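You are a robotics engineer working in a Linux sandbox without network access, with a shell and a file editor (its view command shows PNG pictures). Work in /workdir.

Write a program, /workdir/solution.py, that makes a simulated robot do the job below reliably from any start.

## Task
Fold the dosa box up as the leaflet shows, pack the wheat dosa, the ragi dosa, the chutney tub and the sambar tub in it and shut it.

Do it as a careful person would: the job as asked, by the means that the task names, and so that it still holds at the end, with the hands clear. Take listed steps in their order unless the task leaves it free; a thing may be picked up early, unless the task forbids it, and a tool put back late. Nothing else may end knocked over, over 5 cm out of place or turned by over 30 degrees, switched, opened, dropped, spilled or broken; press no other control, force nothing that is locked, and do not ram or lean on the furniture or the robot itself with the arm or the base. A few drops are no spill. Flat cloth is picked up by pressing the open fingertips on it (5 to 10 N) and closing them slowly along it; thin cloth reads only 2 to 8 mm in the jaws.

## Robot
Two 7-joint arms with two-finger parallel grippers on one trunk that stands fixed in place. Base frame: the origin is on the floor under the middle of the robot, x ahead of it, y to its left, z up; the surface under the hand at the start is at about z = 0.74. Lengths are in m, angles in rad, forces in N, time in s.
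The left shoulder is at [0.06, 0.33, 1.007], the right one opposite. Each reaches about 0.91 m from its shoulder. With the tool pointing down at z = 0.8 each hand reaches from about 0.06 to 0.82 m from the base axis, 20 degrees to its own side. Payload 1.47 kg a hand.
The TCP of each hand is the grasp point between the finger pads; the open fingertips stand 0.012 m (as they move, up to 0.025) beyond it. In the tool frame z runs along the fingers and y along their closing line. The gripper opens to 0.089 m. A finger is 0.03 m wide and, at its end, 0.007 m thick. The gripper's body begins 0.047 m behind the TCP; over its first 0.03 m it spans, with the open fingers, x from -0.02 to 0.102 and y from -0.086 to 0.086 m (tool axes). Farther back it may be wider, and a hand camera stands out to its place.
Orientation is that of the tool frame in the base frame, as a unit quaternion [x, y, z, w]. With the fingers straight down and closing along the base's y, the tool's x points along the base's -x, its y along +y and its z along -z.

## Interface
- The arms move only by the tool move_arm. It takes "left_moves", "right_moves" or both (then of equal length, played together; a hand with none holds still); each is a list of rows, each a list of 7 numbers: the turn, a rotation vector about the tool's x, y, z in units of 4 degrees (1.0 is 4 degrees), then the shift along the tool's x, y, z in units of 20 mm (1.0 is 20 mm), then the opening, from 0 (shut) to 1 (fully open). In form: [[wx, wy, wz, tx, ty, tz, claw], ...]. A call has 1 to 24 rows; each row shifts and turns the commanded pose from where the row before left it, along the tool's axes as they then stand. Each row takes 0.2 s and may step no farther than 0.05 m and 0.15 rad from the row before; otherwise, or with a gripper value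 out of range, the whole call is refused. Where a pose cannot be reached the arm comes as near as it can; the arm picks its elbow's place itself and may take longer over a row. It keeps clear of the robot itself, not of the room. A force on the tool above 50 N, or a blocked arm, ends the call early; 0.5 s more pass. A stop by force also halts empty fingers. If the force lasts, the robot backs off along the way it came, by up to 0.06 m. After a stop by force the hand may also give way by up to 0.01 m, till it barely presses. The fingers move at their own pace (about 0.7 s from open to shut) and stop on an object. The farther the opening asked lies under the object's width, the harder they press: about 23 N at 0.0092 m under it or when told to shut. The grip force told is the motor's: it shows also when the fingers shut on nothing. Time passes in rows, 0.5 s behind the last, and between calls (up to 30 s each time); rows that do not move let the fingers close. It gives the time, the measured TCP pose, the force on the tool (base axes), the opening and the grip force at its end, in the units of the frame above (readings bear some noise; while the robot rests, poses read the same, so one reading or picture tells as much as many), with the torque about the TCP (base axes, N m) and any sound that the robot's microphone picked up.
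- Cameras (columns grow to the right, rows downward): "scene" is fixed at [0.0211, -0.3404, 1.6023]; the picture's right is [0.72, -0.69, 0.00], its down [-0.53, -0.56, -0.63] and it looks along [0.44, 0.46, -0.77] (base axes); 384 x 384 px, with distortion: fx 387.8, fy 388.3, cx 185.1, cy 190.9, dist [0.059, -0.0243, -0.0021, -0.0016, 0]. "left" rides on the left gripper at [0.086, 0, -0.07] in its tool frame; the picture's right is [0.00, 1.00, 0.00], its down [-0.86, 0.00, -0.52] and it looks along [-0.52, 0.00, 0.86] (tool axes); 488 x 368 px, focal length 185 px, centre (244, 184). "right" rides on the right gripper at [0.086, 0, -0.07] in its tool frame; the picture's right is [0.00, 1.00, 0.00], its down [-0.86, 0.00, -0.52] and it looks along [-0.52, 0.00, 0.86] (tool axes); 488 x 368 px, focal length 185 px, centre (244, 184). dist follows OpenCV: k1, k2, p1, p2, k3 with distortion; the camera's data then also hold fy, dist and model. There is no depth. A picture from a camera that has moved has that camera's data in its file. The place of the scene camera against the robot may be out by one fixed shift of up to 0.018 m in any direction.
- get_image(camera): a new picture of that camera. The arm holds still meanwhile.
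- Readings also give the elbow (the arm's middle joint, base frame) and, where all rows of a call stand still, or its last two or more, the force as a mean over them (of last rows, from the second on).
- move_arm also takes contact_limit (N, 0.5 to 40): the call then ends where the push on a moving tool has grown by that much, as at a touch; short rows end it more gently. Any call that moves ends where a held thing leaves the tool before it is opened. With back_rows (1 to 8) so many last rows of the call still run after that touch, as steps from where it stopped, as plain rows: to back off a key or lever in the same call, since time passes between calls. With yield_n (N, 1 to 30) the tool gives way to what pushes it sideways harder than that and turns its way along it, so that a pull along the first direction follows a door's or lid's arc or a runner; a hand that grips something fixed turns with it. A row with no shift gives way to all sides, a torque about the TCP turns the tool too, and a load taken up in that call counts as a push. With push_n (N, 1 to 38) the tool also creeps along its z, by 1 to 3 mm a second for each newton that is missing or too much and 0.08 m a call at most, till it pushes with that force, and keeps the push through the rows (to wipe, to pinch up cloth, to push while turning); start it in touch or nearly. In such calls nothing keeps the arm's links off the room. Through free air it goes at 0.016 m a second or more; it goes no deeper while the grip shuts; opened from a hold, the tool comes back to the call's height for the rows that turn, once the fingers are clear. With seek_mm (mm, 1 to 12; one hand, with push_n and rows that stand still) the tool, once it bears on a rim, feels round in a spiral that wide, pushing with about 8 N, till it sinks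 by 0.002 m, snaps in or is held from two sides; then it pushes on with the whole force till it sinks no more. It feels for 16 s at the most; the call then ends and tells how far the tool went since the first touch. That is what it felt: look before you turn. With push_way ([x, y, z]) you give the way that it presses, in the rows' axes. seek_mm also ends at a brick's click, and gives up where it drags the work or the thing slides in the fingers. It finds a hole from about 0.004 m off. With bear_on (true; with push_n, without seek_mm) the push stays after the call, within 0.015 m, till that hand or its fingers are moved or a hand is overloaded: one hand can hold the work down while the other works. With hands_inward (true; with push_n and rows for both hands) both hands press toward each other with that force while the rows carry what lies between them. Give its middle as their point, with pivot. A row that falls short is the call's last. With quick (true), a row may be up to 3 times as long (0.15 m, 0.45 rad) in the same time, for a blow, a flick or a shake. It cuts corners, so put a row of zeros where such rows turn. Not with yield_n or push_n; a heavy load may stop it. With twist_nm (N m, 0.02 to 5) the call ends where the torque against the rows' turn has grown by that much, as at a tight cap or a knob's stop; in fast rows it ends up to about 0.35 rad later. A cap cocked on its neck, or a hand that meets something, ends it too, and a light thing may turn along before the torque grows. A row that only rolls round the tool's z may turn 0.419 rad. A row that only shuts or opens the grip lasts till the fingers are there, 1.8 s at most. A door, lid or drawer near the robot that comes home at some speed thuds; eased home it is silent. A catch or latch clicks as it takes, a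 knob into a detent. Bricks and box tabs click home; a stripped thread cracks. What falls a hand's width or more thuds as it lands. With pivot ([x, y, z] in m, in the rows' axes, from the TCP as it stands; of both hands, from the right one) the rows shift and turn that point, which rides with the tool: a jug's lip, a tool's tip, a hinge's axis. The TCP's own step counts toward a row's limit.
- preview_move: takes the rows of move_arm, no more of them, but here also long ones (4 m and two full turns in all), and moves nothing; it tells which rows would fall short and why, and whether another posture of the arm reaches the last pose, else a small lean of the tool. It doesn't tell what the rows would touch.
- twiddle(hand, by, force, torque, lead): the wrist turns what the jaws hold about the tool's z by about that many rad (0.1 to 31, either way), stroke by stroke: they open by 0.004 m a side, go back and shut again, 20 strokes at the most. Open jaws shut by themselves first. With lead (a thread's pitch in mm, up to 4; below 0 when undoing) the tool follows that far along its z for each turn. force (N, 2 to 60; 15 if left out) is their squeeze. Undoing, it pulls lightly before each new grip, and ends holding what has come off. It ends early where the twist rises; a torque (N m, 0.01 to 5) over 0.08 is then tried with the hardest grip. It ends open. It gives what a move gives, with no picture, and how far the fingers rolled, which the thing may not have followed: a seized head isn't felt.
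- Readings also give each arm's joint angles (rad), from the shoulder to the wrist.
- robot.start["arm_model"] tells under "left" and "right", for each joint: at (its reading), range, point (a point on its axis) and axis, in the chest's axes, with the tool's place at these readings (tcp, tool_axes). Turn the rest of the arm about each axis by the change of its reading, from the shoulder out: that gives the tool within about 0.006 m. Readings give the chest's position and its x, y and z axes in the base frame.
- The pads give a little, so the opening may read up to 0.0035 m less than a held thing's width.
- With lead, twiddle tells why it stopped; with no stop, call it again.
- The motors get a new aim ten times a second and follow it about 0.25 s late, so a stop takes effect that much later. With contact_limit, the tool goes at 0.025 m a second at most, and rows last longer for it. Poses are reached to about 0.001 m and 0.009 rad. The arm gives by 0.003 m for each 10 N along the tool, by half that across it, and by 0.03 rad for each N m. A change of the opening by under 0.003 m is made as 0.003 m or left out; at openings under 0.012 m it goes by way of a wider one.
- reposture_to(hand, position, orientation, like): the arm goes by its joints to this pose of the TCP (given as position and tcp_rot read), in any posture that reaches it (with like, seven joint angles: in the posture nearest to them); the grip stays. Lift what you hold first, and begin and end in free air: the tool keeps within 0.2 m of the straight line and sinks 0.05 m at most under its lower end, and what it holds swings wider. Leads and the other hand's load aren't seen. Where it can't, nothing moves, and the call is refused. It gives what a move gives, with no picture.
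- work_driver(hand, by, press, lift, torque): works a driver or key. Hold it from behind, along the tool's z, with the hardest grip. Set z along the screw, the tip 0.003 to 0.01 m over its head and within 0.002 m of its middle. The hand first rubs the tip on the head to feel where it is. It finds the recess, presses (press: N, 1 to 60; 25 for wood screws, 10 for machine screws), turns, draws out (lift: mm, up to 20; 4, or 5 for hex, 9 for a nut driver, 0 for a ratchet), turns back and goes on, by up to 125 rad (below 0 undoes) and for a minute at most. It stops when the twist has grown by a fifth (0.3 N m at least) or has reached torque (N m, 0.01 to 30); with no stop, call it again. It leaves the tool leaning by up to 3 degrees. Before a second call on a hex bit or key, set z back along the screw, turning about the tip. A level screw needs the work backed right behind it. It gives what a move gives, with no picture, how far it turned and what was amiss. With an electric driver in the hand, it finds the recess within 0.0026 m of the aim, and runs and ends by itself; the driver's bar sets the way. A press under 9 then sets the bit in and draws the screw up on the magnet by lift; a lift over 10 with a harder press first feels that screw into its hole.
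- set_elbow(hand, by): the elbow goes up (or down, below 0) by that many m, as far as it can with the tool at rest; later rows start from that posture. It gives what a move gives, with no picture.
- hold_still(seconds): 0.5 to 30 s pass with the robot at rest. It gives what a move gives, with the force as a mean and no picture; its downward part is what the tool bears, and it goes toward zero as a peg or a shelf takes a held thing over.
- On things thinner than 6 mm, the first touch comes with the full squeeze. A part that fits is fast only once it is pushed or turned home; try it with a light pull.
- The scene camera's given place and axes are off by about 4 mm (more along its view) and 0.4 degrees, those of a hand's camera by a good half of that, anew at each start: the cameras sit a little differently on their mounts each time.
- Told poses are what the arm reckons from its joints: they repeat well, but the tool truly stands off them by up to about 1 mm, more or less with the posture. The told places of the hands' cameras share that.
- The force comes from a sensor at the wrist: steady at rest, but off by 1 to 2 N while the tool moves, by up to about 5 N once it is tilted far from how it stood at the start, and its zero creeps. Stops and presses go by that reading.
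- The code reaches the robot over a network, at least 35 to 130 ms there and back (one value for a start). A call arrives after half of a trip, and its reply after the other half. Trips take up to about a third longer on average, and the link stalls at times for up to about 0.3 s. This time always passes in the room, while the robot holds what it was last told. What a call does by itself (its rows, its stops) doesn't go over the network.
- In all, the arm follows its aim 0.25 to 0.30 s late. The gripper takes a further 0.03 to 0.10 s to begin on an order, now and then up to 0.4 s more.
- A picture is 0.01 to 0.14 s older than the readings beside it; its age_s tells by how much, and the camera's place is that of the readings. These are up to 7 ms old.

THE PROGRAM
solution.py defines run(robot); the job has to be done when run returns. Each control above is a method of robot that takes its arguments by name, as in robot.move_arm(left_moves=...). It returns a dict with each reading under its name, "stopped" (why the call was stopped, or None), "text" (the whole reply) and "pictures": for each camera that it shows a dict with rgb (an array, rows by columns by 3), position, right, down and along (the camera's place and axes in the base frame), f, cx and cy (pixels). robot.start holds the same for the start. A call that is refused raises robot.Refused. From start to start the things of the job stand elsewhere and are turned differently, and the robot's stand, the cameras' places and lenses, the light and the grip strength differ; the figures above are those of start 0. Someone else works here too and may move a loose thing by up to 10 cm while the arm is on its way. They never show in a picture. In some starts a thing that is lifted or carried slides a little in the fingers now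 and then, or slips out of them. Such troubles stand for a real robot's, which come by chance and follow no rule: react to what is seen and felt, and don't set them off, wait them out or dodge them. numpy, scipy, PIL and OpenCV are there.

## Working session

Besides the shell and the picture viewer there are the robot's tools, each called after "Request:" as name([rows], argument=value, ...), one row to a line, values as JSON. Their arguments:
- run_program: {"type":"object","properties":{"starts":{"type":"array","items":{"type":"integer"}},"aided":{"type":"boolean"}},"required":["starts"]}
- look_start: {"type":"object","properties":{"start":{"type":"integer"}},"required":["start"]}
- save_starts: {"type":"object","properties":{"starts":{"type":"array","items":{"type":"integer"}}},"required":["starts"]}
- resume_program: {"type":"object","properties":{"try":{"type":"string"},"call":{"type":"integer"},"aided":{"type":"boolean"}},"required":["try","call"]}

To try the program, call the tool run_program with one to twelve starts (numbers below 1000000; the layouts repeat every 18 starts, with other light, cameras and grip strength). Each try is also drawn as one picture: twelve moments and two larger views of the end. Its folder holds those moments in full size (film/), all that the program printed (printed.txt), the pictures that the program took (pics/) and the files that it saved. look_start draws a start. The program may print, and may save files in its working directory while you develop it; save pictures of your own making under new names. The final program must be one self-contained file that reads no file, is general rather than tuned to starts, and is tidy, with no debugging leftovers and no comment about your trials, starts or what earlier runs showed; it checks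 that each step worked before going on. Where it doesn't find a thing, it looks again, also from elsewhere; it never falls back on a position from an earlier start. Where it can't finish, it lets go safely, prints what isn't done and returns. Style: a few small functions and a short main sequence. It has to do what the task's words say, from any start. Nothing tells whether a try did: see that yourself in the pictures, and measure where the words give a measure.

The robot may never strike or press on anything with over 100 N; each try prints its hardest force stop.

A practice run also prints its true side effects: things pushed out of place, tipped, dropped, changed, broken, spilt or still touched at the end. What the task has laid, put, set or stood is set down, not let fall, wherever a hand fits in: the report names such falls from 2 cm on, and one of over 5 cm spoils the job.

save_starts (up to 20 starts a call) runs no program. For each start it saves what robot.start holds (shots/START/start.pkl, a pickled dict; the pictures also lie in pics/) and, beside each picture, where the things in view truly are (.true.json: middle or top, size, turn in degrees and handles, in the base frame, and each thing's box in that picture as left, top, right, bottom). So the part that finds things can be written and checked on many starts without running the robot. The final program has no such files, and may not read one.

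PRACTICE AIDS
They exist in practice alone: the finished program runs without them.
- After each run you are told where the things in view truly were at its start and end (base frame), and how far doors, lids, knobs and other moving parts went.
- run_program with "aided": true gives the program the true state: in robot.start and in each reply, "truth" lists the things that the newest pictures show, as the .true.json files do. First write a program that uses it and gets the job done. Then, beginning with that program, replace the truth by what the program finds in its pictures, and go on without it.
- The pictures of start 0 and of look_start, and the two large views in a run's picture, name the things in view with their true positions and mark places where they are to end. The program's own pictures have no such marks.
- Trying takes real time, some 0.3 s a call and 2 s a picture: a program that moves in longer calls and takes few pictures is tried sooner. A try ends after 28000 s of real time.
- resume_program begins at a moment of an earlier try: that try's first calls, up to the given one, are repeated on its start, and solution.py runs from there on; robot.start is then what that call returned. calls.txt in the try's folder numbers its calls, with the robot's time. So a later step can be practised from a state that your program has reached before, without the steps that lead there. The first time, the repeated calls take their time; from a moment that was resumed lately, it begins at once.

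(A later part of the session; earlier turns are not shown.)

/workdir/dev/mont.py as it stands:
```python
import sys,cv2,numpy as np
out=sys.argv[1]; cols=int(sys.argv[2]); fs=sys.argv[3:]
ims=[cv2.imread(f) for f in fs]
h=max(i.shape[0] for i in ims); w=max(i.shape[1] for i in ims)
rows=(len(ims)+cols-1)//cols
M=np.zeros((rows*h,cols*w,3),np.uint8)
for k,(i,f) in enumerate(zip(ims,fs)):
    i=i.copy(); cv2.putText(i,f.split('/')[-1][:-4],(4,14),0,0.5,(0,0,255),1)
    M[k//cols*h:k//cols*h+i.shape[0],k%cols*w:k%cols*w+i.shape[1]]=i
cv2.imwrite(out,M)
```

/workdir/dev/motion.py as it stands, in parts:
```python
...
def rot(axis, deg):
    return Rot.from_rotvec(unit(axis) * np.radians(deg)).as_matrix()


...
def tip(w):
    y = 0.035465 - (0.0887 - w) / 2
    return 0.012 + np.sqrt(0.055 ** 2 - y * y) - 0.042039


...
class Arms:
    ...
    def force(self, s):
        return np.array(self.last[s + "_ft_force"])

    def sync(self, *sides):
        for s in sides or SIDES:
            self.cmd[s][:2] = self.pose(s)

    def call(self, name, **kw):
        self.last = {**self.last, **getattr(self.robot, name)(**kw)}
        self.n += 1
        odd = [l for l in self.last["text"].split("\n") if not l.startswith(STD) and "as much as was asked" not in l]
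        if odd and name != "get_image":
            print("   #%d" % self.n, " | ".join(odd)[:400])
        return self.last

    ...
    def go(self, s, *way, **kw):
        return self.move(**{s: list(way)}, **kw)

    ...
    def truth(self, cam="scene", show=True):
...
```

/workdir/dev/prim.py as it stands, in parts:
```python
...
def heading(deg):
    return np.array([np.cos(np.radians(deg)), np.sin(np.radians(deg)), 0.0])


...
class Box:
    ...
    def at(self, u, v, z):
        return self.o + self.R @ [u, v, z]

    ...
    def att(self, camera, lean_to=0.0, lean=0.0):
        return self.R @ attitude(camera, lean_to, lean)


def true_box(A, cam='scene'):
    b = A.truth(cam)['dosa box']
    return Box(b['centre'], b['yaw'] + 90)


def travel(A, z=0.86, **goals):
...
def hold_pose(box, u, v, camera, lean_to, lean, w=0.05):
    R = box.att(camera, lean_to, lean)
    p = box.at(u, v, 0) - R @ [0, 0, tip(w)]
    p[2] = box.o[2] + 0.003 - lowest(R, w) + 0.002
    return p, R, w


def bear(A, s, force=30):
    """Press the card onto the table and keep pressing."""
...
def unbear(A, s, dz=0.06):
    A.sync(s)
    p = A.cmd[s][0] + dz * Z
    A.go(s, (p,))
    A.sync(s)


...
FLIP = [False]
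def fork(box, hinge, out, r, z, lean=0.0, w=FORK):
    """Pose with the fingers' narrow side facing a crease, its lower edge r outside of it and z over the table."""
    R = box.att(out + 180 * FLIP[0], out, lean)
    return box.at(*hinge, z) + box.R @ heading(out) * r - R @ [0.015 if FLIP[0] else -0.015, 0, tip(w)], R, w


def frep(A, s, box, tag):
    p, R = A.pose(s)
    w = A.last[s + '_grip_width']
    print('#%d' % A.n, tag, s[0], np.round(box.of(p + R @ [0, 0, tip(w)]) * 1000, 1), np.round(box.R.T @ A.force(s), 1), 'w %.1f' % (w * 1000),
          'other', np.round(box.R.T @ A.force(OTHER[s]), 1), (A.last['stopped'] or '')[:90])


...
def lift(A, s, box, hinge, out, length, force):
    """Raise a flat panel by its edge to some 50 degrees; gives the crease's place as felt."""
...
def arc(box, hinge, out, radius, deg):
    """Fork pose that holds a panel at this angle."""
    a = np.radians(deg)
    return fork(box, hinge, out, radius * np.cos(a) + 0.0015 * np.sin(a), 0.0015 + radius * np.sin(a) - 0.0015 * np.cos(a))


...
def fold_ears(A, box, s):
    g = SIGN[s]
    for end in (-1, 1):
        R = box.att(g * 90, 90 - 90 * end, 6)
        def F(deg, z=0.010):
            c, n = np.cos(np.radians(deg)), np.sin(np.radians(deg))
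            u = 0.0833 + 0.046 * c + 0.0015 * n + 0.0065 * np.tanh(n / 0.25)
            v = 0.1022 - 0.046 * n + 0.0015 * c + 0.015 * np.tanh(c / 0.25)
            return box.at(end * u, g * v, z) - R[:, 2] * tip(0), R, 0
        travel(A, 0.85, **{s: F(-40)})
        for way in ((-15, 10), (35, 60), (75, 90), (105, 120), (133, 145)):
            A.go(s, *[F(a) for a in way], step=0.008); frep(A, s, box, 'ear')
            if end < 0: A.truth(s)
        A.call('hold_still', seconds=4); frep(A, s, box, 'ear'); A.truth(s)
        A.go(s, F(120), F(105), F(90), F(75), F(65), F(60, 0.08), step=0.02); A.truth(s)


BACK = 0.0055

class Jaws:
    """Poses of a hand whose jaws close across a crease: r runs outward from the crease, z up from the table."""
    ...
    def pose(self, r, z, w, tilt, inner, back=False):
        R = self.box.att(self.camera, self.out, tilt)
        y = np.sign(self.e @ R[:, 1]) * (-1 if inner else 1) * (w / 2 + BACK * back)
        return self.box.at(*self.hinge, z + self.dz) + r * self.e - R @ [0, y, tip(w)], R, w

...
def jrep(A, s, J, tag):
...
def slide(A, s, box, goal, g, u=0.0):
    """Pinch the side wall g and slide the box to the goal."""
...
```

Request:
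resume_program(try="runs/022_start0", call=41, aided=true)

```text
start 0: the program ran to its end; ended at 162 s after 62 calls; force stops 0; side effects: none; picture: runs/023_start0/film.png
truly, at the start (base frame, m): dosa box middle [0.447, 0.21, 0.741], turned -105.0 degrees; wheat dosa middle [0.412, -0.051, 0.765], turned -161.0 degrees; dosa box inside top [0.448, 0.209, 0.743], turned -105.0 degrees; ragi dosa middle [0.431, -0.118, 0.765], turned -166.0 degrees; chutney tub middle [0.501, -0.195, 0.767], turned -164.0 degrees; sambar tub middle [0.414, -0.221, 0.767], turned -164.0 degrees; dosa box left back ear middle [0.586, 0.302, 0.741], turned to 0.0 degrees (shut 90.0, open 0.0); dosa box back wall middle [0.554, 0.181, 0.741], turned to -0.0 degrees (shut 90.0, open 0.0); dosa box left lid wing middle [0.688, 0.264, 0.741], turned to 0.0 degrees (shut 90.0, open 0.0); dosa box lid middle [0.656, 0.154, 0.741], turned to 0.0 degrees (shut 90.0, open 0.0); dosa box left side middle [0.479, 0.331, 0.741], turned to 0.0 degrees (shut 90.0, open 0.0); parts board middle [0.438, -0.141, 0.745], turned -164.0 degrees; dosa box right back ear middle [0.521, 0.06, 0.741], turned to 0.0 degrees (shut 90.0, open 0.0); dosa box lid flap middle [0.753, 0.127, 0.741], turned to 0.0 degrees (shut 90.0, open 0.0); dosa box right lid wing middle [0.629, 0.041, 0.741], turned to 0.0 degrees (shut 90.0, open 0.0); dosa box right side middle [0.414, 0.088, 0.741], turned to 0.0 degrees (shut 90.0, open 0.0)
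truly, at the end (base frame, m): dosa box middle [0.45, 0.218, 0.742], turned -100.0 degrees; wheat dosa middle [0.412, -0.051, 0.765], turned -161.0 degrees; dosa box inside top [0.451, 0.218, 0.743], turned -100.0 degrees; ragi dosa middle [0.431, -0.118, 0.765], turned -166.0 degrees; chutney tub middle [0.501, -0.195, 0.767], turned -164.0 degrees; sambar tub middle [0.414, -0.221, 0.767], turned -164.0 degrees; dosa box right back ear middle [0.52, 0.126, 0.769], turned to 84.6 degrees (shut 90.0, open 0.0); dosa box left side middle [0.469, 0.326, 0.764], turned to 70.3 degrees (shut 90.0, open 0.0); dosa box left front ear middle [0.378, 0.314, 0.774], turned to 82.3 degrees (shut 90.0, open 0.0); dosa box back wall middle [0.559, 0.198, 0.741], turned to -0.0 degrees (shut 90.0, open 0.0); dosa box left back ear middle [0.557, 0.286, 0.772], turned to 66.3 degrees (shut 90.0, open 0.0); dosa box right side middle [0.431, 0.115, 0.765], turned to 82.5 degrees (shut 90.0, open 0.0); dosa box right lid wing middle [0.645, 0.066, 0.742], turned to 0.0 degrees (shut 90.0, open 0.0); dosa box front wall middle [0.341, 0.237, 0.742], turned to 0.0 degrees (shut 90.0, open 0.0); dosa box lid middle [0.663, 0.18, 0.741], turned to 0.0 degrees (shut 90.0, open 0.0); dosa box right front ear middle [0.351, 0.158, 0.769], turned to 83.9 degrees (shut 90.0, open 0.0)
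truly, parts that move: dosa box left back ear turns from 90 (shut) to 0 (open) degrees: 0 at the start, -38.4 to 143.9 on the way, 66.3 at the end; dosa box back wall turns from 90 (shut) to 0 (open) degrees: -0 at the start, -0 to -0 on the way, -0 at the end; dosa box left lid wing turns from 90 (shut) to 0 (open) degrees: 0 at the start, 0 to 0 on the way, 0 at the end; dosa box lid turns from 90 (shut) to 0 (open) degrees: 0 at the start, 0 to 0 on the way, 0 at the end; dosa box left side turns from 90 (shut) to 0 (open) degrees: 0 at the start, 0 to 149.2 on the way, 70.3 at the end; dosa box right back ear turns from 90 (shut) to 0 (open) degrees: 0 at the start, -30.1 to 146.7 on the way, 84.6 at the end; dosa box lid flap turns from 90 (shut) to 0 (open) degrees: 0 at the start, 0 to 0 on the way, 0 at the end; dosa box right lid wing turns from 90 (shut) to 0 (open) degrees: 0 at the start, 0 to 0 on the way, 0 at the end
20 ear l [132.4 110.9  10.2] [0.6 0.1 0.4] w 0.0 other [-3.5 -7.9 31.5] 
#21 ear l [113.8  77.7  10.5] [ 1.   0.5 -0.2] w 0.0 other [-3.1 -7.8 31.5] 
#22 ear l [91.6 56.8 10.4] [ 1.1 -0.3  0.6] w 0.0 other [-3.2 -7.7 31.5] 
#23 ear l [68.  47.8 10.3] [ 1.2 -0.4  0.6] w 0.0 other [-3.1 -7.6 31.4] 
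#24 ear l [52.9 60.5 10.4] [ 0.5 -1.1  0.3] w 0.0 other [-3.2 -7.5 31.3] 
#25 ear l [53.  60.4 10. ] [ 0.7 -0.6  0.3] w 0.0 other [-3.2 -7.1 31.2] 
   truth ([0.453, 0.217, 0.741], -105.0, 0) lbe=143 lfe=82 ls=82 rbe=-13 rfe=-14 rs=86
   truth ([0.451, 0.226, 0.741], -100.0, 0) lbe=66 ls=70 rbe=-13 rfe=-14 rs=86
   truth ([0.448, 0.217, 0.741], -100.0, 0) lbe=66 ls=70 rbe=-13 rfe=-14 rs=86
   bear left [-5.7 -2.9 21.1]
#36 ear r [-131.8 -111.5    9.8] [ 0.1 -0.9  0.6] w 0.0 other [-9.7 -4.1 33. ] 
   truth ([0.448, 0.217, 0.741], -100.0, 0) lbe=66 lfe=82 ls=70 rbe=-13 rfe=10 rs=86
#38 ear r [-113.2  -77.9    9.1] [-0.7 -0.9 -0.5] w 0.0 other [-8.7 -4.2 32.9] 
   truth ([0.448, 0.217, 0.741], -100.0, 0) lbe=66 lfe=82 ls=70 rbe=-13 rfe=62 rs=87
#40 ear r [-90.3 -56.8   9.4] [-0.4 -0.4  0. ] w 0.0 other [-8.3 -4.  32.7] 
   truth ([0.448, 0.217, 0.741], -100.0, 0) lbe=66 lfe=82 ls=70 rbe=-13 rfe=100 rs=87
#42 ear r [-67.3 -47.3   9.5] [-0.4 -0.3  0. ] w 0.0 other [-8.1 -4.  32.3] 
   truth ([0.449, 0.217, 0.741], -100.0, 0) lbe=66 lfe=82 ls=70 rbe=-13 rfe=122 rs=86
#44 ear r [-52.9 -59.8   9.9] [-0.1  0.2  0.1] w 0.0 other [-8.  -4.2 32.6] 
   truth ([0.449, 0.217, 0.741], -100.0, 0) lbe=66 lfe=82 ls=70 rbe=-13 rfe=145 rs=83
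#46 ear r [-52.8 -60.    9.7] [-0.1 -0.   0. ] w 0.0 other [-7.7 -3.8 31.9] 
   truth ([0.449, 0.217, 0.741], -100.0, 0) lbe=66 lfe=82 ls=70 rbe=-13 rfe=145 rs=83
   truth ([0.449, 0.217, 0.741], -100.0, 0) lbe=66 lfe=82 ls=70 rbe=-13 rfe=84 rs=83
#52 ear r [ 132.8 -111.1   10.4] [ 0.1 -0.3 -0.1] w 0.0 other [-8.8 -4.  34.5] 
#53 ear r [113.8 -78.   10. ] [ 1.5 -0.1 -0.2] w 0.0 other [-8.9 -3.7 34.4] 
#54 ear r [ 91.5 -56.7  10.4] [ 1.1 -0.  -0.3] w 0.0 other [-8.5 -3.9 33.9] 
#55 ear r [ 68.4 -47.8  10.2] [ 0.9 -0.  -0.3] w 0.0 other [-8.7 -3.6 34.1] 
#56 ear r [ 53.6 -60.4  10.6] [0.8 0.3 0.1] w 0.0 other [-8.7 -3.7 34.8] 
#57 ear r [ 53.5 -60.5  10.3] [ 0.9  0.3 -0.1] w 0.0 other [-7.6 -3.6 32.7] 
   truth ([0.45, 0.218, 0.741], -100.0, 0) lbe=66 lfe=82 ls=70 rbe=147 rfe=84 rs=82
   truth ([0.45, 0.218, 0.741], -100.0, 0) lbe=66 lfe=82 ls=70 rbe=85 rfe=84 rs=82
   truth ([0.45, 0.218, 0.742], -100.0, 0) lbe=66 lfe=82 ls=70 rbe=85 rfe=84 rs=82
```

```bash
cd /workdir; head -24 runs/023_start0/printed.txt; tail -1 runs/023_start0/calls.txt
```

```text
   truth ([0.452, 0.215, 0.741], -105.0, 0) lbe=-18 lfe=-18 ls=87 rbe=-13 rfe=-14 rs=86
#4 ear l [-132.2  110.7    9.8] [0.5 0.4 0.1] w 0.0 other [-3.4 -8.3 30.7] 
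   truth ([0.452, 0.216, 0.741], -105.0, 0) lbe=-18 lfe=12 ls=87 rbe=-13 rfe=-14 rs=86
#6 ear l [-114.4   77.5    9. ] [-0.7 -0.2  0.3] w 0.0 other [-3.2 -7.7 30.4] 
   truth ([0.452, 0.216, 0.741], -105.0, 0) lbe=-18 lfe=61 ls=88 rbe=-13 rfe=-14 rs=86
#8 ear l [-91.2  56.1   9.5] [-0.7 -0.3  0.3] w 0.0 other [-3.4 -7.9 30.6] 
   truth ([0.452, 0.216, 0.741], -105.0, 0) lbe=-18 lfe=97 ls=87 rbe=-13 rfe=-14 rs=86
#10 ear l [-68.   47.5   9.9] [-0.  -0.6  0.4] w 0.0 other [-3.1 -7.6 30.6] 
   truth ([0.453, 0.216, 0.741], -105.0, 0) lbe=-18 lfe=120 ls=86 rbe=-13 rfe=-14 rs=86
#12 ear l [-53.1  60.4  10.1] [-0.2 -1.1  0. ] w 0.0 other [-3.3 -7.5 30.5] 
   truth ([0.453, 0.216, 0.741], -105.0, 0) lbe=-18 lfe=143 ls=82 rbe=-13 rfe=-14 rs=86
#14 ear l [-53.2  60.2  10.2] [-0.1 -0.8  0.3] w 0.0 other [-3.  -7.2 30.3] 
   truth ([0.453, 0.216, 0.741], -105.0, 0) lbe=-18 lfe=143 ls=82 rbe=-13 rfe=-14 rs=86
   truth ([0.453, 0.216, 0.741], -105.0, 0) lbe=-18 lfe=82 ls=82 rbe=-13 rfe=-14 rs=86
#20 ear l [132.4 110.9  10.2] [0.6 0.1 0.4] w 0.0 other [-3.5 -7.9 31.5] 
#21 ear l [113.8  77.7  10.5] [ 1.   0.5 -0.2] w 0.0 other [-3.1 -7.8 31.5] 
#22 ear l [91.6 56.8 10.4] [ 1.1 -0.3  0.6] w 0.0 other [-3.2 -7.7 31.5] 
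#23 ear l [68.  47.8 10.3] [ 1.2 -0.4  0.6] w 0.0 other [-3.1 -7.6 31.4] 
#24 ear l [52.9 60.5 10.4] [ 0.5 -1.1  0.3] w 0.0 other [-3.2 -7.5 31.3] 
#25 ear l [53.  60.4 10. ] [ 0.7 -0.6  0.3] w 0.0 other [-3.2 -7.1 31.2] 
   truth ([0.453, 0.217, 0.741], -105.0, 0) lbe=143 lfe=82 ls=82 rbe=-13 rfe=-14 rs=86
   truth ([0.451, 0.226, 0.741], -100.0, 0) lbe=66 ls=70 rbe=-13 rfe=-14 rs=86
   truth ([0.448, 0.217, 0.741], -100.0, 0) lbe=66 ls=70 rbe=-13 rfe=-14 rs=86
   bear left [-5.7 -2.9 21.1]
103 161.7 s get_image
```

```bash
cd /workdir; ls runs/023_start0/pics | grep png | tr '\n' ' '; sed -n 62,74p runs/023_start0/calls.txt; python dev/mont.py /tmp/m.png 3 $(ls runs/023_start0/pics/*.png | sed -n '8,13p')
```

```text
054_left.png 055_left.png 060_left.png 062_left.png 065_left.png 067_left.png 069_left.png 072_left.png 074_left.png 086_left.png 088_left.png 090_right.png 098_right.png 101_right.png 103_right.png 105_right.png 107_right.png 110_right.png 112_right.png 123_right.png 125_right.png 127_left.png 62 102.1 s move_arm
63 103.7 s move_arm
64 105.1 s move_arm
65 106.7 s move_arm
66 111.2 s hold_still
67 111.3 s get_image
68 113.9 s move_arm
69 113.9 s get_image
70 115.6 s move_arm
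71 115.6 s get_image
72 116.7 s move_arm
73 119.9 s move_arm
74 121.0 s move_arm
```

View /tmp/m.png

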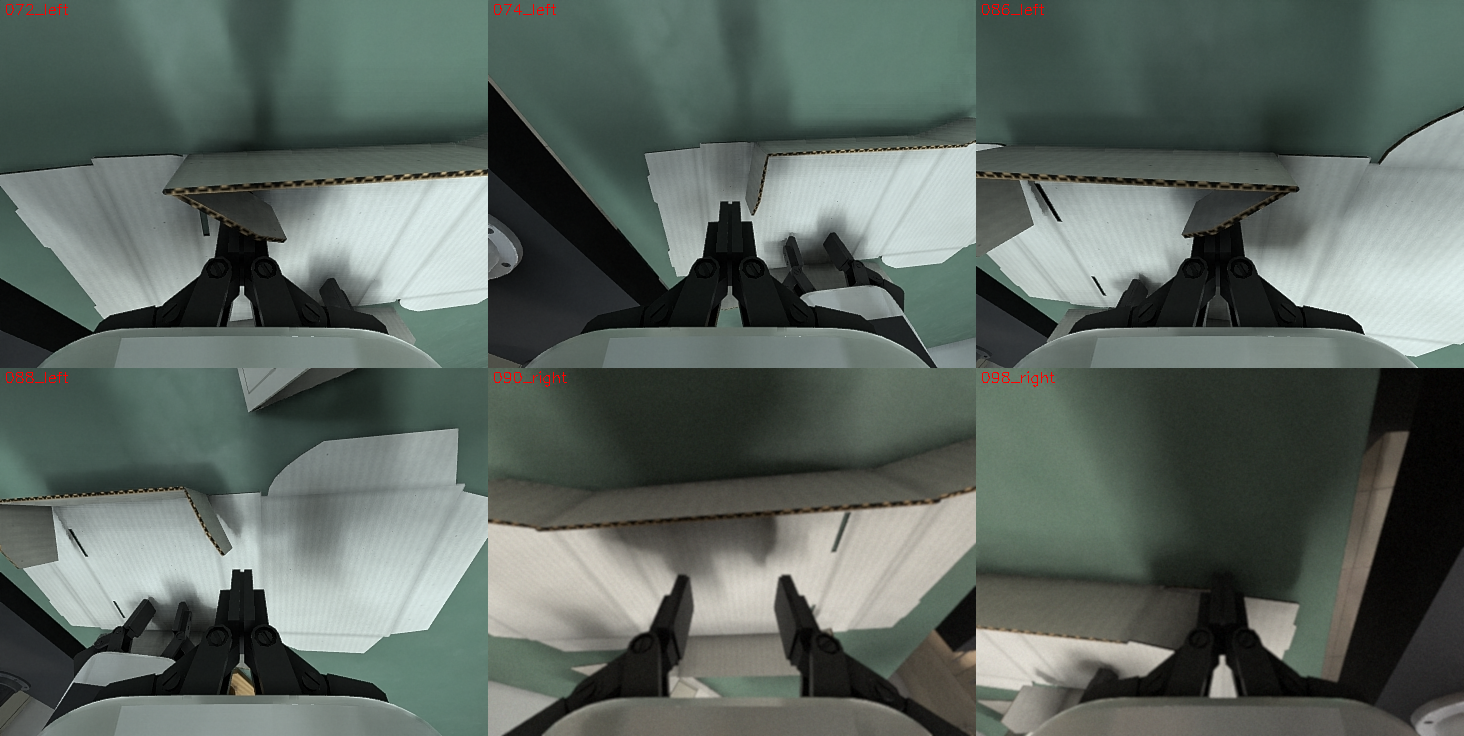

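```bash
cd /workdir
python - <<'E'
s=open('/workdir/dev/prim.py').read()
s=s.replace("0.0833 + 0.046 * c","0.0833 + 0.036 * c").replace("0.1022 - 0.046 * n","0.1022 - 0.036 * n")
a=s.index("        for way in ((-15, 10)"); b=s.index("BACK = 0.0055")
s=s[:a]+'''        A.go(s, *[F(a) for a in (-15, 10, 35, 60, 75, 90, 105, 120, 133, 145)], step=0.01)
        A.call('hold_still', seconds=4); frep(A, s, box, 'ear'); A.truth(s)
        A.go(s, F(120), F(105), F(90), F(75), F(65), F(60, 0.07), step=0.02)
    F = lambda r, z: fork(box, (0, g * 0.1015), g * 90, r, z, w=0)
    A.go(s, F(0.025, 0.07), F(0.025, 0.035), F(0.012, 0.035))
    A.go(s, F(0.0, 0.035), step=0.003, contact_limit=3); frep(A, s, box, 'side')
    A.go(s, F(0.02, 0.035), F(0.02, 0.08)); A.truth(s)


'''+s[b:]
open('/workdir/dev/prim.py','w').write(s)
E
cat > dev/t13.py <<'E'

def run(robot):
    A = Arms(robot)
    box = true_box(A, 'left')
    fold_ears(A, box, 'left')
    unbear(A, 'right')
    box = true_box(A, 'right')
    travel(A, 0.87, left=hold_pose(box, 0, 0.035, 90, 90, 10, 0), right=fork(box, (-0.1, -0.1), -90, 0.03, 0.09))
    bear(A, 'left', 25)
    fold_ears(A, box, 'right')
    unbear(A, 'left', 0.1)
    box = true_box(A, 'left')
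    A.go('right', (box.at(0, -0.14, 0.14),))
    slide(A, 'left', box, Box(box.at(0.05, -0.02, 0), box.yaw), 1)
    box = true_box(A, 'left')
    s, h = 'left', 'right'
    FLIP[0] = True
    hinge, out, L = np.array([-0.0865, 0.015]), 180, 0.1015
    print(travel(A, 0.87, **{h: hold_pose(box, 0.04, -0.045, -90, -90, 10, 0.0), s: fork(box, hinge, out, L + 0.009, 0.005)}))
    bear(A, h)
    hinge = lift(A, s, box, hinge, out, L, 11)
    A.go(s, *[arc(box, hinge, out, 0.092, a) for a in (65, 78, 90)], step=0.01)
    A.call('hold_still', seconds=3); frep(A, s, box, 'up'); A.truth(h)
    A.go(s, arc(box, hinge, out, 0.092, 70), fork(box, hinge, out, 0.085, 0.08), step=0.02)
    box = true_box(A, 'left')
    J = Jaws(box, (-0.0865, 0.03), 180, 90)
    P = lambda r, z, w=0, t=0: J.pose(r / 1000, z / 1000, w / 1000, t, True)
    print(travel(A, 0.87, **{s: P(92, 58)})); A.truth(h)
    for pts in (((68, 63), (41, 80), (8, 87)), ((-12, 82),), ((-24, 69),), ((-30, 56),)):
        A.go(s, *[P(*q) for q in pts], (), step=0.008); jrep(A, s, J, 'over'); A.truth(s)
E
cat dev/motion.py dev/prim.py dev/t13.py > solution.py
```

```text
(no output)
```

Request:
resume_program(try="runs/022_start0", call=41, aided=true)

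```text
start 0: the program crashed; ended at 187 s after 61 calls; force stops 0; side effects: dosa box is still touched; picture: runs/024_start0/film.png
truly, at the start (base frame, m): dosa box middle [0.447, 0.21, 0.741], turned -105.0 degrees; wheat dosa middle [0.412, -0.051, 0.765], turned -161.0 degrees; dosa box inside top [0.448, 0.209, 0.743], turned -105.0 degrees; ragi dosa middle [0.431, -0.118, 0.765], turned -166.0 degrees; chutney tub middle [0.501, -0.195, 0.767], turned -164.0 degrees; sambar tub middle [0.414, -0.221, 0.767], turned -164.0 degrees; dosa box left back ear middle [0.586, 0.302, 0.741], turned to 0.0 degrees (shut 90.0, open 0.0); dosa box back wall middle [0.554, 0.181, 0.741], turned to -0.0 degrees (shut 90.0, open 0.0); dosa box left lid wing middle [0.688, 0.264, 0.741], turned to 0.0 degrees (shut 90.0, open 0.0); dosa box lid middle [0.656, 0.154, 0.741], turned to 0.0 degrees (shut 90.0, open 0.0); dosa box left side middle [0.479, 0.331, 0.741], turned to 0.0 degrees (shut 90.0, open 0.0); parts board middle [0.438, -0.141, 0.745], turned -164.0 degrees; dosa box right back ear middle [0.521, 0.06, 0.741], turned to 0.0 degrees (shut 90.0, open 0.0); dosa box lid flap middle [0.753, 0.127, 0.741], turned to 0.0 degrees (shut 90.0, open 0.0); dosa box right lid wing middle [0.629, 0.041, 0.741], turned to 0.0 degrees (shut 90.0, open 0.0); dosa box right side middle [0.414, 0.088, 0.741], turned to 0.0 degrees (shut 90.0, open 0.0)
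truly, at the end (base frame, m): dosa box middle [0.502, 0.185, 0.741], turned -105.0 degrees; wheat dosa middle [0.412, -0.051, 0.765], turned -161.0 degrees; dosa box inside top [0.504, 0.185, 0.743], turned -105.0 degrees; ragi dosa middle [0.431, -0.118, 0.765], turned -166.0 degrees; chutney tub middle [0.501, -0.195, 0.767], turned -164.0 degrees; sambar tub middle [0.414, -0.221, 0.767], turned -164.0 degrees; dosa box right back ear middle [0.565, 0.09, 0.767], turned to 85.2 degrees (shut 90.0, open 0.0); dosa box right side middle [0.475, 0.086, 0.766], turned to 86.6 degrees (shut 90.0, open 0.0); dosa box inner wall middle [0.343, 0.228, 0.743], turned to -0.5 degrees (shut 90.0, open 0.0); dosa box wall top middle [0.369, 0.221, 0.743], turned to -0.8 degrees (shut 90.0, open 0.0); dosa box back wall middle [0.609, 0.156, 0.742], turned to 0.0 degrees (shut 90.0, open 0.0); dosa box front wall middle [0.395, 0.214, 0.742], turned to 1.4 degrees (shut 90.0, open 0.0); dosa box left front ear middle [0.437, 0.279, 0.767], turned to 82.5 degrees (shut 90.0, open 0.0); dosa box right front ear middle [0.398, 0.137, 0.767], turned to 82.2 degrees (shut 90.0, open 0.0); dosa box left back ear middle [0.606, 0.236, 0.767], turned to 81.9 degrees (shut 90.0, open 0.0); dosa box left side middle [0.529, 0.284, 0.766], turned to 87.6 degrees (shut 90.0, open 0.0)
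truly, parts that move: dosa box left back ear turns from 90 (shut) to 0 (open) degrees: 0 at the start, -17.5 to 143.3 on the way, 81.9 at the end; dosa box back wall turns from 90 (shut) to 0 (open) degrees: -0 at the start, -0 to -0 on the way, 0 at the end; dosa box left lid wing turns from 90 (shut) to 0 (open) degrees: 0 at the start, 0 to 0 on the way, 0 at the end; dosa box lid turns from 90 (shut) to 0 (open) degrees: 0 at the start, 0 to 0 on the way, -0 at the end; dosa box left side turns from 90 (shut) to 0 (open) degrees: 0 at the start, 0 to 92 on the way, 87.6 at the end; dosa box right back ear turns from 90 (shut) to 0 (open) degrees: 0 at the start, -13.4 to 147.9 on the way, 85.2 at the end; dosa box lid flap turns from 90 (shut) to 0 (open) degrees: 0 at the start, 0 to 0 on the way, 0 at the end; dosa box right lid wing turns from 90 (shut) to 0 (open) degrees: 0 at the start, 0 to 0 on the way, 0 at the end
ch as was asked; the c
   truth ([0.453, 0.217, 0.741], -105.0, 0) lbe=82 lfe=83 ls=88 rbe=-13 rfe=-14 rs=86
   truth ([0.453, 0.216, 0.742], -105.0, 0) lbe=82 lfe=83 ls=88 rbe=-13 rfe=-14 rs=86
   bear left [-6.1 -0.8 21.1]
#26 ear r [-61.2 -64.9   9.9] [0.1 0.  0.1] w 0.0 other [-6.4 -3.3 25.4] 
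   truth ([0.454, 0.216, 0.741], -105.0, 0) lbe=82 lfe=83 ls=88 rbe=-13 rfe=143 rs=85
#32 ear r [ 60.3 -65.4   9.7] [ 0.7  0.6 -0.1] w 0.0 other [-5.4 -2.9 24.9] 
   truth ([0.454, 0.216, 0.741], -105.0, 0) lbe=82 lfe=83 ls=88 rbe=148 rfe=82 rs=83
#36 side r [  -0.5 -116.5   34.7] [ 0.7 -1.1  0. ] w 0.0 other [-5.3 -2.8 24.6] 
   truth ([0.455, 0.216, 0.741], -105.0, 0) lbe=82 lfe=83 ls=88 rbe=85 rfe=82 rs=87
   truth ([0.455, 0.217, 0.742], -105.0, 0) lbe=82 lfe=83 ls=88 rbe=85 rfe=82 rs=87
#44 pinch l p [0.4819 0.3151 0.7849] err [ 0.1  0.  -0.1] [ 0.   0.1 -0. ] F [ 0.2 -0.5  0.5] w 0.0031 20.2
#45 moved l p [0.5237 0.2822 0.785 ] err [-0.7 -0.6  0.5] [ 0.1  0.2 -0.1] F [-0.3 -0.1  1.9] w 0.0028 20.1
   truth ([0.496, 0.185, 0.742], -105.0, 0) lbe=82 lfe=83 ls=88 rbe=85 rfe=82 rs=87
None
   bear right [-3.7 -3.1 13.6]
dz 0.5
#54 edge l [-200.4   15.8    0.3] [-9.4  0.8  6.3] w 30.1 other [-4.2 -6.9 30.2] 
#55 arc 28 l [-184.7   16.5   46. ] [-8.   2.2  2.3] w 30.1 other [-1.6 -4.7 29.8] 
#56 off l [-206.8   13.7   47.1] [-0.3 -0.1  0.5] w 30.1 other [-1.7 -4.8 29.9] 
#57 low l [-203.    15.2    1.6] [-0.4 -0.2  0.5] w 30.1 other [-1.8 -4.5 30.4] 
#58 edge l [-197.3   15.8    0.7] [-10.2   0.5   4.8] w 30.1 other [-1.3 -4.2 29.3] 
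#59 arc 25 l [-190.8   15.8   32.3] [-8.4  1.2  1.6] w 30.1 other [-0.8 -3.8 29.1] 
#60 arc 35 l [-182.7   16.    48. ] [-8.3  0.5  2.3] w 30.1 other [-0.4 -3.5 28.9] 
#61 arc 45 l [-159.9   15.3   63. ] [-0.1 -0.4  0.3] w 30.1 other [-0.6 -3.7 29. ] 
Traceback (most recent call last):
  File "solution.py", line 386, in run
    hinge = lift(A, s, box, hinge, out, L, 11)
  File "solution.py", line 285, in lift
    return hinge + ride(A, s, box, hinge, out, length, force * 0.85, (6, 25, 35, 45, 52)) * heading(out)[:2]
                   ~~~~^^^^^^^^^^^^^^^^^^^^^^^^^^^^^^^^^^^^^^^^^^^^^^^^^^^^^^^^^^^^^^^^^^
  File "solution.py", line 272, in ride
    assert A.force(s) @ e > 1.5
           ^^^^^^^^^^^^^^^^^^^^
AssertionError
```

```bash
cd /workdir; ls runs/024_start0/film; tail -14 runs/024_start0/calls.txt
```

```text
00_76s.png
01_84s.png
02_99s.png
03_106s.png
04_113s.png
05_120s.png
06_140s.png
07_149s.png
08_159s.png
09_168s.png
10_187s.png
11_187s.png
89 164.4 s get_image
90 165.2 s move_arm
91 167.8 s move_arm
92 168.8 s move_arm
93 170.8 s move_arm
94 171.8 s move_arm
95 173.2 s move_arm
96 176.7 s move_arm
97 177.7 s move_arm
98 179.3 s move_arm
99 180.7 s move_arm
100 183.3 s move_arm
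101 185.1 s move_arm
102 186.9 s move_arm
```

View /workdir/runs/024_start0/film.png

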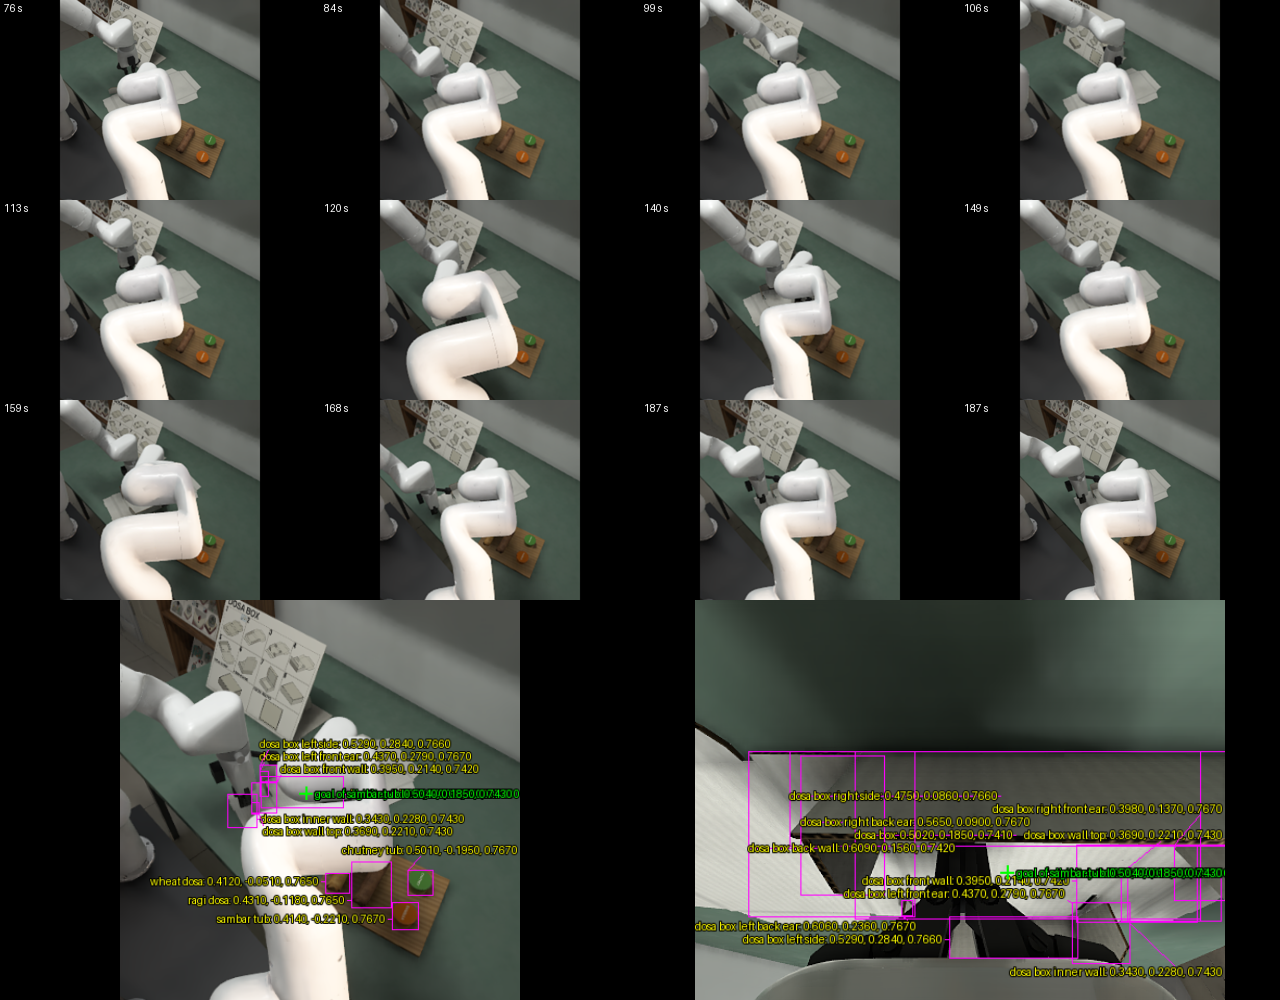

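```bash
cd /workdir
cat >> dev/prim.py <<'E'


class Fork:
    """Poses of a hand whose fingers' narrow sides face a crease: r runs outward from it, z up from the table."""

    def __init__(self, box, hinge, out, inward, w):
        self.box, self.w, self.side = box, w, 1 if inward else -1
        self.o, self.e = box.at(*hinge, 0), box.R @ heading(out)
        self.t = np.cross(Z, self.e)
        self.R = box.att(out + 180 * inward)

    def pose(self, r, z, finger=0, roll=0.0, yaw=0.0):
        R = rot(Z, yaw) @ rot(self.e, roll) @ self.R
        across = finger * (self.w / 2 + 0.0025)
        corner = [0.015 * self.side, across * np.sign(self.t @ self.R[:, 1]), tip(self.w)]
        return self.o + r * self.e + across * self.t + z * Z - R @ corner, R, self.w

    def arc(self, radius, deg):
        a = np.radians(deg)
        return self.pose(radius * np.cos(a) + 0.0015 * np.sin(a), 0.0015 + radius * np.sin(a) - 0.0015 * np.cos(a))


def walk(A, s, F, L, force, k, rise=0.010, debug=None):
    """Raise a flat panel by its edge to some 50 degrees."""
    roll, yaw = k * np.degrees(rise / (F.w + 0.005)), k * np.degrees(0.0035 / (F.w + 0.005))
    push = dict(push_n=force, push_way=[F.side, 0, 0])
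    def rep(tag):
        frep(A, s, F.box, tag)
        if debug: A.truth(debug)
    A.go(s, F.pose(L + 0.009, -0.004, k, 0, yaw), step=0.001, contact_limit=3)
    F.o = F.o + Z * (A.pose(s)[0] - F.pose(L + 0.009, 0, k, 0, yaw)[0])[2]
    A.sync(s)
    A.go(s, F.pose(L + 0.009, 0.0002, k, 0, yaw), F.pose(L + 0.002, 0.0002, k, 0, yaw))
    for _ in range(5):
        A.go(s, *[()] * 3, **push); rep('edge')
        if A.force(s) @ F.e > 0.75 * force:
            break
    felt = (A.pose(s)[0] - F.pose(L, 0, k, 0, yaw)[0]) @ F.e
    r = lambda z: 0.002 + np.sqrt(L * L - z * z)
    A.go(s, *[F.pose(r(rise * t), 0.0002 + 1.06 * rise * t, k, roll * t, yaw) for t in (0.05, 0.15, 0.3, 0.5, 0.75, 1)], **push); rep('rolled')
    A.go(s, *[F.pose(r(rise), 0.0002 + 1.06 * rise, k, roll, yaw * t) for t in (0.5, 0)],
         *[F.pose(r(rise), 0.0008, -k, roll, -yaw * t) for t in (0.3, 0.6, 1)], **push); rep('passed')
    zs = np.linspace(rise, L * np.sin(np.radians(48)), 8 + int(L / 0.015))[1:]
    A.go(s, *[F.pose(r(z), z - rise + 0.0008, -k, roll * max(0, 1 - (i + 1) / 3), -yaw * np.clip(2 - (i + 1) / 3, 0, 1)) for i, z in enumerate(zs)], **push); rep('ridden')
    A.sync(s)
    F.o = F.o + felt * F.e
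E
cat > dev/t14.py <<'E'

def run(robot):
    A = Arms(robot)
    box = true_box(A, 'right')
    s, h = 'left', 'right'
    F = Fork(box, (-0.0865, 0.0), 180, True, 0.05)
    L = 0.1015
    A.go(s, F.pose(L + 0.009, 0.005, 1, 0, 3.6)); A.sync(s)
    walk(A, s, F, L, 7, 1 * 1 if False else -1 * -1, debug=s)
    A.go(s, *[F.arc(0.090, a) for a in (65, 78, 90)], step=0.01)
    A.call('hold_still', seconds=3); frep(A, s, box, 'up'); A.truth(h)
    A.go(s, F.arc(0.09, 70), F.pose(0.085, 0.08), step=0.02)
    box = true_box(A, 'left')
    J = Jaws(box, (-0.0865, 0.03), 180, 90)
    P = lambda r, z, w=0, t=0: J.pose(r / 1000, z / 1000, w / 1000, t, True)
    print(travel(A, 0.87, **{s: P(92, 58)})); A.truth(h)
    for pts in (((68, 63), (41, 80), (8, 87)), ((-12, 82),), ((-24, 69),), ((-30, 56),)):
        A.go(s, *[P(*q) for q in pts], (), step=0.008); jrep(A, s, J, 'over'); A.truth(s)
E
sed -i 's/1 \* 1 if False else -1 \* -1/1/' dev/t14.py
cat dev/motion.py dev/prim.py dev/t14.py > solution.py
```

```text
(no output)
```

Request:
resume_program(try="runs/024_start0", call=92, aided=true)

```text
start 0: the program ran to its end; ended at 202 s after 28 calls; force stops 0; side effects: dosa box is still touched; dosa box inner is still touched; picture: runs/025_start0/film.png
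truly, at the start (base frame, m): dosa box middle [0.447, 0.21, 0.741], turned -105.0 degrees; wheat dosa middle [0.412, -0.051, 0.765], turned -161.0 degrees; dosa box inside top [0.448, 0.209, 0.743], turned -105.0 degrees; ragi dosa middle [0.431, -0.118, 0.765], turned -166.0 degrees; chutney tub middle [0.501, -0.195, 0.767], turned -164.0 degrees; sambar tub middle [0.414, -0.221, 0.767], turned -164.0 degrees; dosa box left back ear middle [0.586, 0.302, 0.741], turned to 0.0 degrees (shut 90.0, open 0.0); dosa box back wall middle [0.554, 0.181, 0.741], turned to -0.0 degrees (shut 90.0, open 0.0); dosa box left lid wing middle [0.688, 0.264, 0.741], turned to 0.0 degrees (shut 90.0, open 0.0); dosa box lid middle [0.656, 0.154, 0.741], turned to 0.0 degrees (shut 90.0, open 0.0); dosa box left side middle [0.479, 0.331, 0.741], turned to 0.0 degrees (shut 90.0, open 0.0); parts board middle [0.438, -0.141, 0.745], turned -164.0 degrees; dosa box right back ear middle [0.521, 0.06, 0.741], turned to 0.0 degrees (shut 90.0, open 0.0); dosa box lid flap middle [0.753, 0.127, 0.741], turned to 0.0 degrees (shut 90.0, open 0.0); dosa box right lid wing middle [0.629, 0.041, 0.741], turned to 0.0 degrees (shut 90.0, open 0.0); dosa box right side middle [0.414, 0.088, 0.741], turned to 0.0 degrees (shut 90.0, open 0.0)
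truly, at the end (base frame, m): dosa box middle [0.5, 0.186, 0.741], turned -105.0 degrees; wheat dosa middle [0.412, -0.051, 0.765], turned -161.0 degrees; dosa box inside top [0.502, 0.186, 0.743], turned -105.0 degrees; ragi dosa middle [0.431, -0.118, 0.765], turned -166.0 degrees; chutney tub middle [0.501, -0.195, 0.767], turned -164.0 degrees; sambar tub middle [0.414, -0.221, 0.767], turned -164.0 degrees; dosa box inner wall middle [0.447, 0.201, 0.797], turned to 13.2 degrees (shut 90.0, open 0.0); dosa box wall top middle [0.421, 0.208, 0.791], turned to 63.1 degrees (shut 90.0, open 0.0); dosa box right back ear middle [0.562, 0.089, 0.769], turned to 85.2 degrees (shut 90.0, open 0.0); dosa box right side middle [0.473, 0.086, 0.765], turned to 82.9 degrees (shut 90.0, open 0.0); dosa box front wall middle [0.417, 0.209, 0.766], turned to 92.1 degrees (shut 90.0, open 0.0); dosa box left front ear middle [0.448, 0.28, 0.769], turned to 107.5 degrees (shut 90.0, open 0.0); dosa box back wall middle [0.607, 0.157, 0.741], turned to 0.0 degrees (shut 90.0, open 0.0); dosa box left side middle [0.528, 0.287, 0.765], turned to 83.0 degrees (shut 90.0, open 0.0); dosa box right front ear middle [0.408, 0.132, 0.769], turned to 106.6 degrees (shut 90.0, open 0.0); dosa box left back ear middle [0.605, 0.239, 0.769], turned to 81.9 degrees (shut 90.0, open 0.0)
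truly, parts that move: dosa box left back ear turns from 90 (shut) to 0 (open) degrees: 0 at the start, -17.5 to 143.3 on the way, 81.9 at the end; dosa box back wall turns from 90 (shut) to 0 (open) degrees: -0 at the start, -0 to -0 on the way, 0 at the end; dosa box left lid wing turns from 90 (shut) to 0 (open) degrees: 0 at the start, 0 to 0 on the way, 0 at the end; dosa box lid turns from 90 (shut) to 0 (open) degrees: 0 at the start, 0 to 0 on the way, 0 at the end; dosa box left side turns from 90 (shut) to 0 (open) degrees: 0 at the start, 0 to 92 on the way, 83 at the end; dosa box right back ear turns from 90 (shut) to 0 (open) degrees: 0 at the start, -13.4 to 147.9 on the way, 85.2 at the end; dosa box lid flap turns from 90 (shut) to 0 (open) degrees: 0 at the start, 0 to 0 on the way, 0 at the end; dosa box right lid wing turns from 90 (shut) to 0 (open) degrees: 0 at the start, 0 to 0 on the way, 0 at the end
   truth ([0.496, 0.185, 0.741], -105.0, 0) lbe=82 lfe=83 ls=88 rbe=85 rfe=82 rs=87
#5 edge l [-202.3   -0.8    0.2] [-6.  -0.5  3.5] w 49.9 other [-5.2 -7.2 30.5] 
   truth ([0.497, 0.185, 0.741], -105.0, 0) lbe=82 lfe=83 ls=88 rbe=85 rfe=82 rs=87
#7 rolled l [-200.8   -1.     5.5] [-5.2  0.3  1.7] w 49.9 other [-4.  -5.7 29.6] 
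   truth ([0.498, 0.186, 0.741], -105.0, 0) fw=4 iw=2 lbe=82 lfe=83 ls=88 rbe=85 rfe=82 rs=87 wt=2
#9 passed l [-200.6    2.1    5.1] [-6.3  0.6  3.6] w 50.5 other [-3.8 -5.1 30.6] 
   truth ([0.499, 0.186, 0.741], -105.0, 0) fw=4 iw=2 lbe=82 lfe=82 ls=88 rbe=85 rfe=82 rs=87 wt=2
#11 ridden l [-168.3    0.3   66.4] [-1.6  0.3 -0.7] w 49.9 other [-3.2 -4.5 30.2] 
   truth ([0.499, 0.186, 0.741], -105.0, 0) fw=38 iw=8 lbe=82 lfe=83 ls=87 rbe=85 rfe=82 rs=87 wt=9
#14 up l [-100.2   -0.1   90.8] [-1.6  0.5  0.9] w 49.9 other [-2.8 -4.1 29.9] 
   truth ([0.5, 0.186, 0.741], -105.0, 0) fw=84 iw=6 lbe=82 lfe=89 ls=85 rbe=85 rfe=89 rs=84 wt=7
   truth ([0.5, 0.186, 0.741], -105.0, 0) fw=45 iw=1 lbe=82 lfe=83 ls=85 rbe=85 rfe=82 rs=84 wt=1
None
   truth ([0.5, 0.186, 0.741], -105.0, 0) fw=45 iw=1 lbe=82 lfe=83 ls=85 rbe=85 rfe=82 rs=84 wt=1
#21 over out [ 8.5 86.8] in [ 8.5 86.8] F r,z 1.8 -0.3 grip 18.0 other [-2.4 -3.4 29.5]
   truth ([0.5, 0.186, 0.741], -105.0, 0) fw=90 iw=4 lbe=82 lfe=90 ls=83 rbe=85 rfe=90 rs=83 wt=4
#23 over out [-10.7  81.3] in [-10.7  81.3] F r,z 4.8 1.2 grip 18.7 other [-2.2 -3.2 29.5]
   truth ([0.5, 0.186, 0.741], -105.0, 0) fw=92 iw=13 lbe=82 lfe=108 ls=83 rbe=85 rfe=106 rs=82 wt=17
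#25 over out [-24.1  70.1] in [-24.1  70.1] F r,z 3.3 4.6 grip 18.0 other [-2.1 -2.8 28.9]
   truth ([0.5, 0.186, 0.741], -105.0, 0) fw=92 iw=13 lbe=82 lfe=108 ls=83 rbe=85 rfe=106 rs=82 wt=41
#27 over out [-30.2  58.5] in [-30.2  58.5] F r,z 3.9 6.5 grip 17.7 other [-2.1 -3.  29.2]
   truth ([0.5, 0.186, 0.741], -105.0, 0) fw=92 iw=13 lbe=82 lfe=108 ls=83 rbe=85 rfe=107 rs=83 wt=63
```

```bash
cd /workdir
cat > dev/t14.py <<'E'

def run(robot):
    A = Arms(robot)
    s, h = 'left', 'right'
    box = true_box(A, 'left')
    J = Jaws(box, (-0.0865, 0.0), 180, 90)
    P = lambda r, z, w=0, t=0: J.pose(r / 1000, z / 1000, w / 1000, t, True)
    for pts in (((92, 62), (66, 70), (40, 86), (8, 93)), ((-10, 92), (-23, 85)), ((-25, 72),), ((-26, 62),), ((-27, 52),)):
        A.go(s, *[P(*q) for q in pts], (), step=0.008); jrep(A, s, J, 'over'); A.truth(s)
    A.go(s, P(-26, 52, 42), (), step=0.003); jrep(A, s, J, 'open'); A.truth(s)
    for q in ((-27, 44, 38), (-26, 36, 33), (-22, 29, 26), (-16, 24, 19), (-11, 20, 12)):
        A.go(s, P(*q), (), (), step=0.003); jrep(A, s, J, 'down'); A.truth(s)
    A.go(s, (P(-8.5, 18, 10)[0], None, 0.004), (), ()); jrep(A, s, J, 'squeeze'); A.truth(s)
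    A.go(s, (None, None, 0.04), (), (), ())
    A.go(s, (A.cmd[s][0] + 0.1 * Z,)); A.truth(s)
E
cat dev/motion.py dev/prim.py dev/t14.py > solution.py; sed -n 108,114p runs/025_start0/calls.txt
```

```text
108 189.2 s move_arm
109 189.3 s get_image
110 190.1 s move_arm
111 194.3 s move_arm
112 194.4 s get_image
113 197.6 s move_arm
114 197.7 s get_image
```

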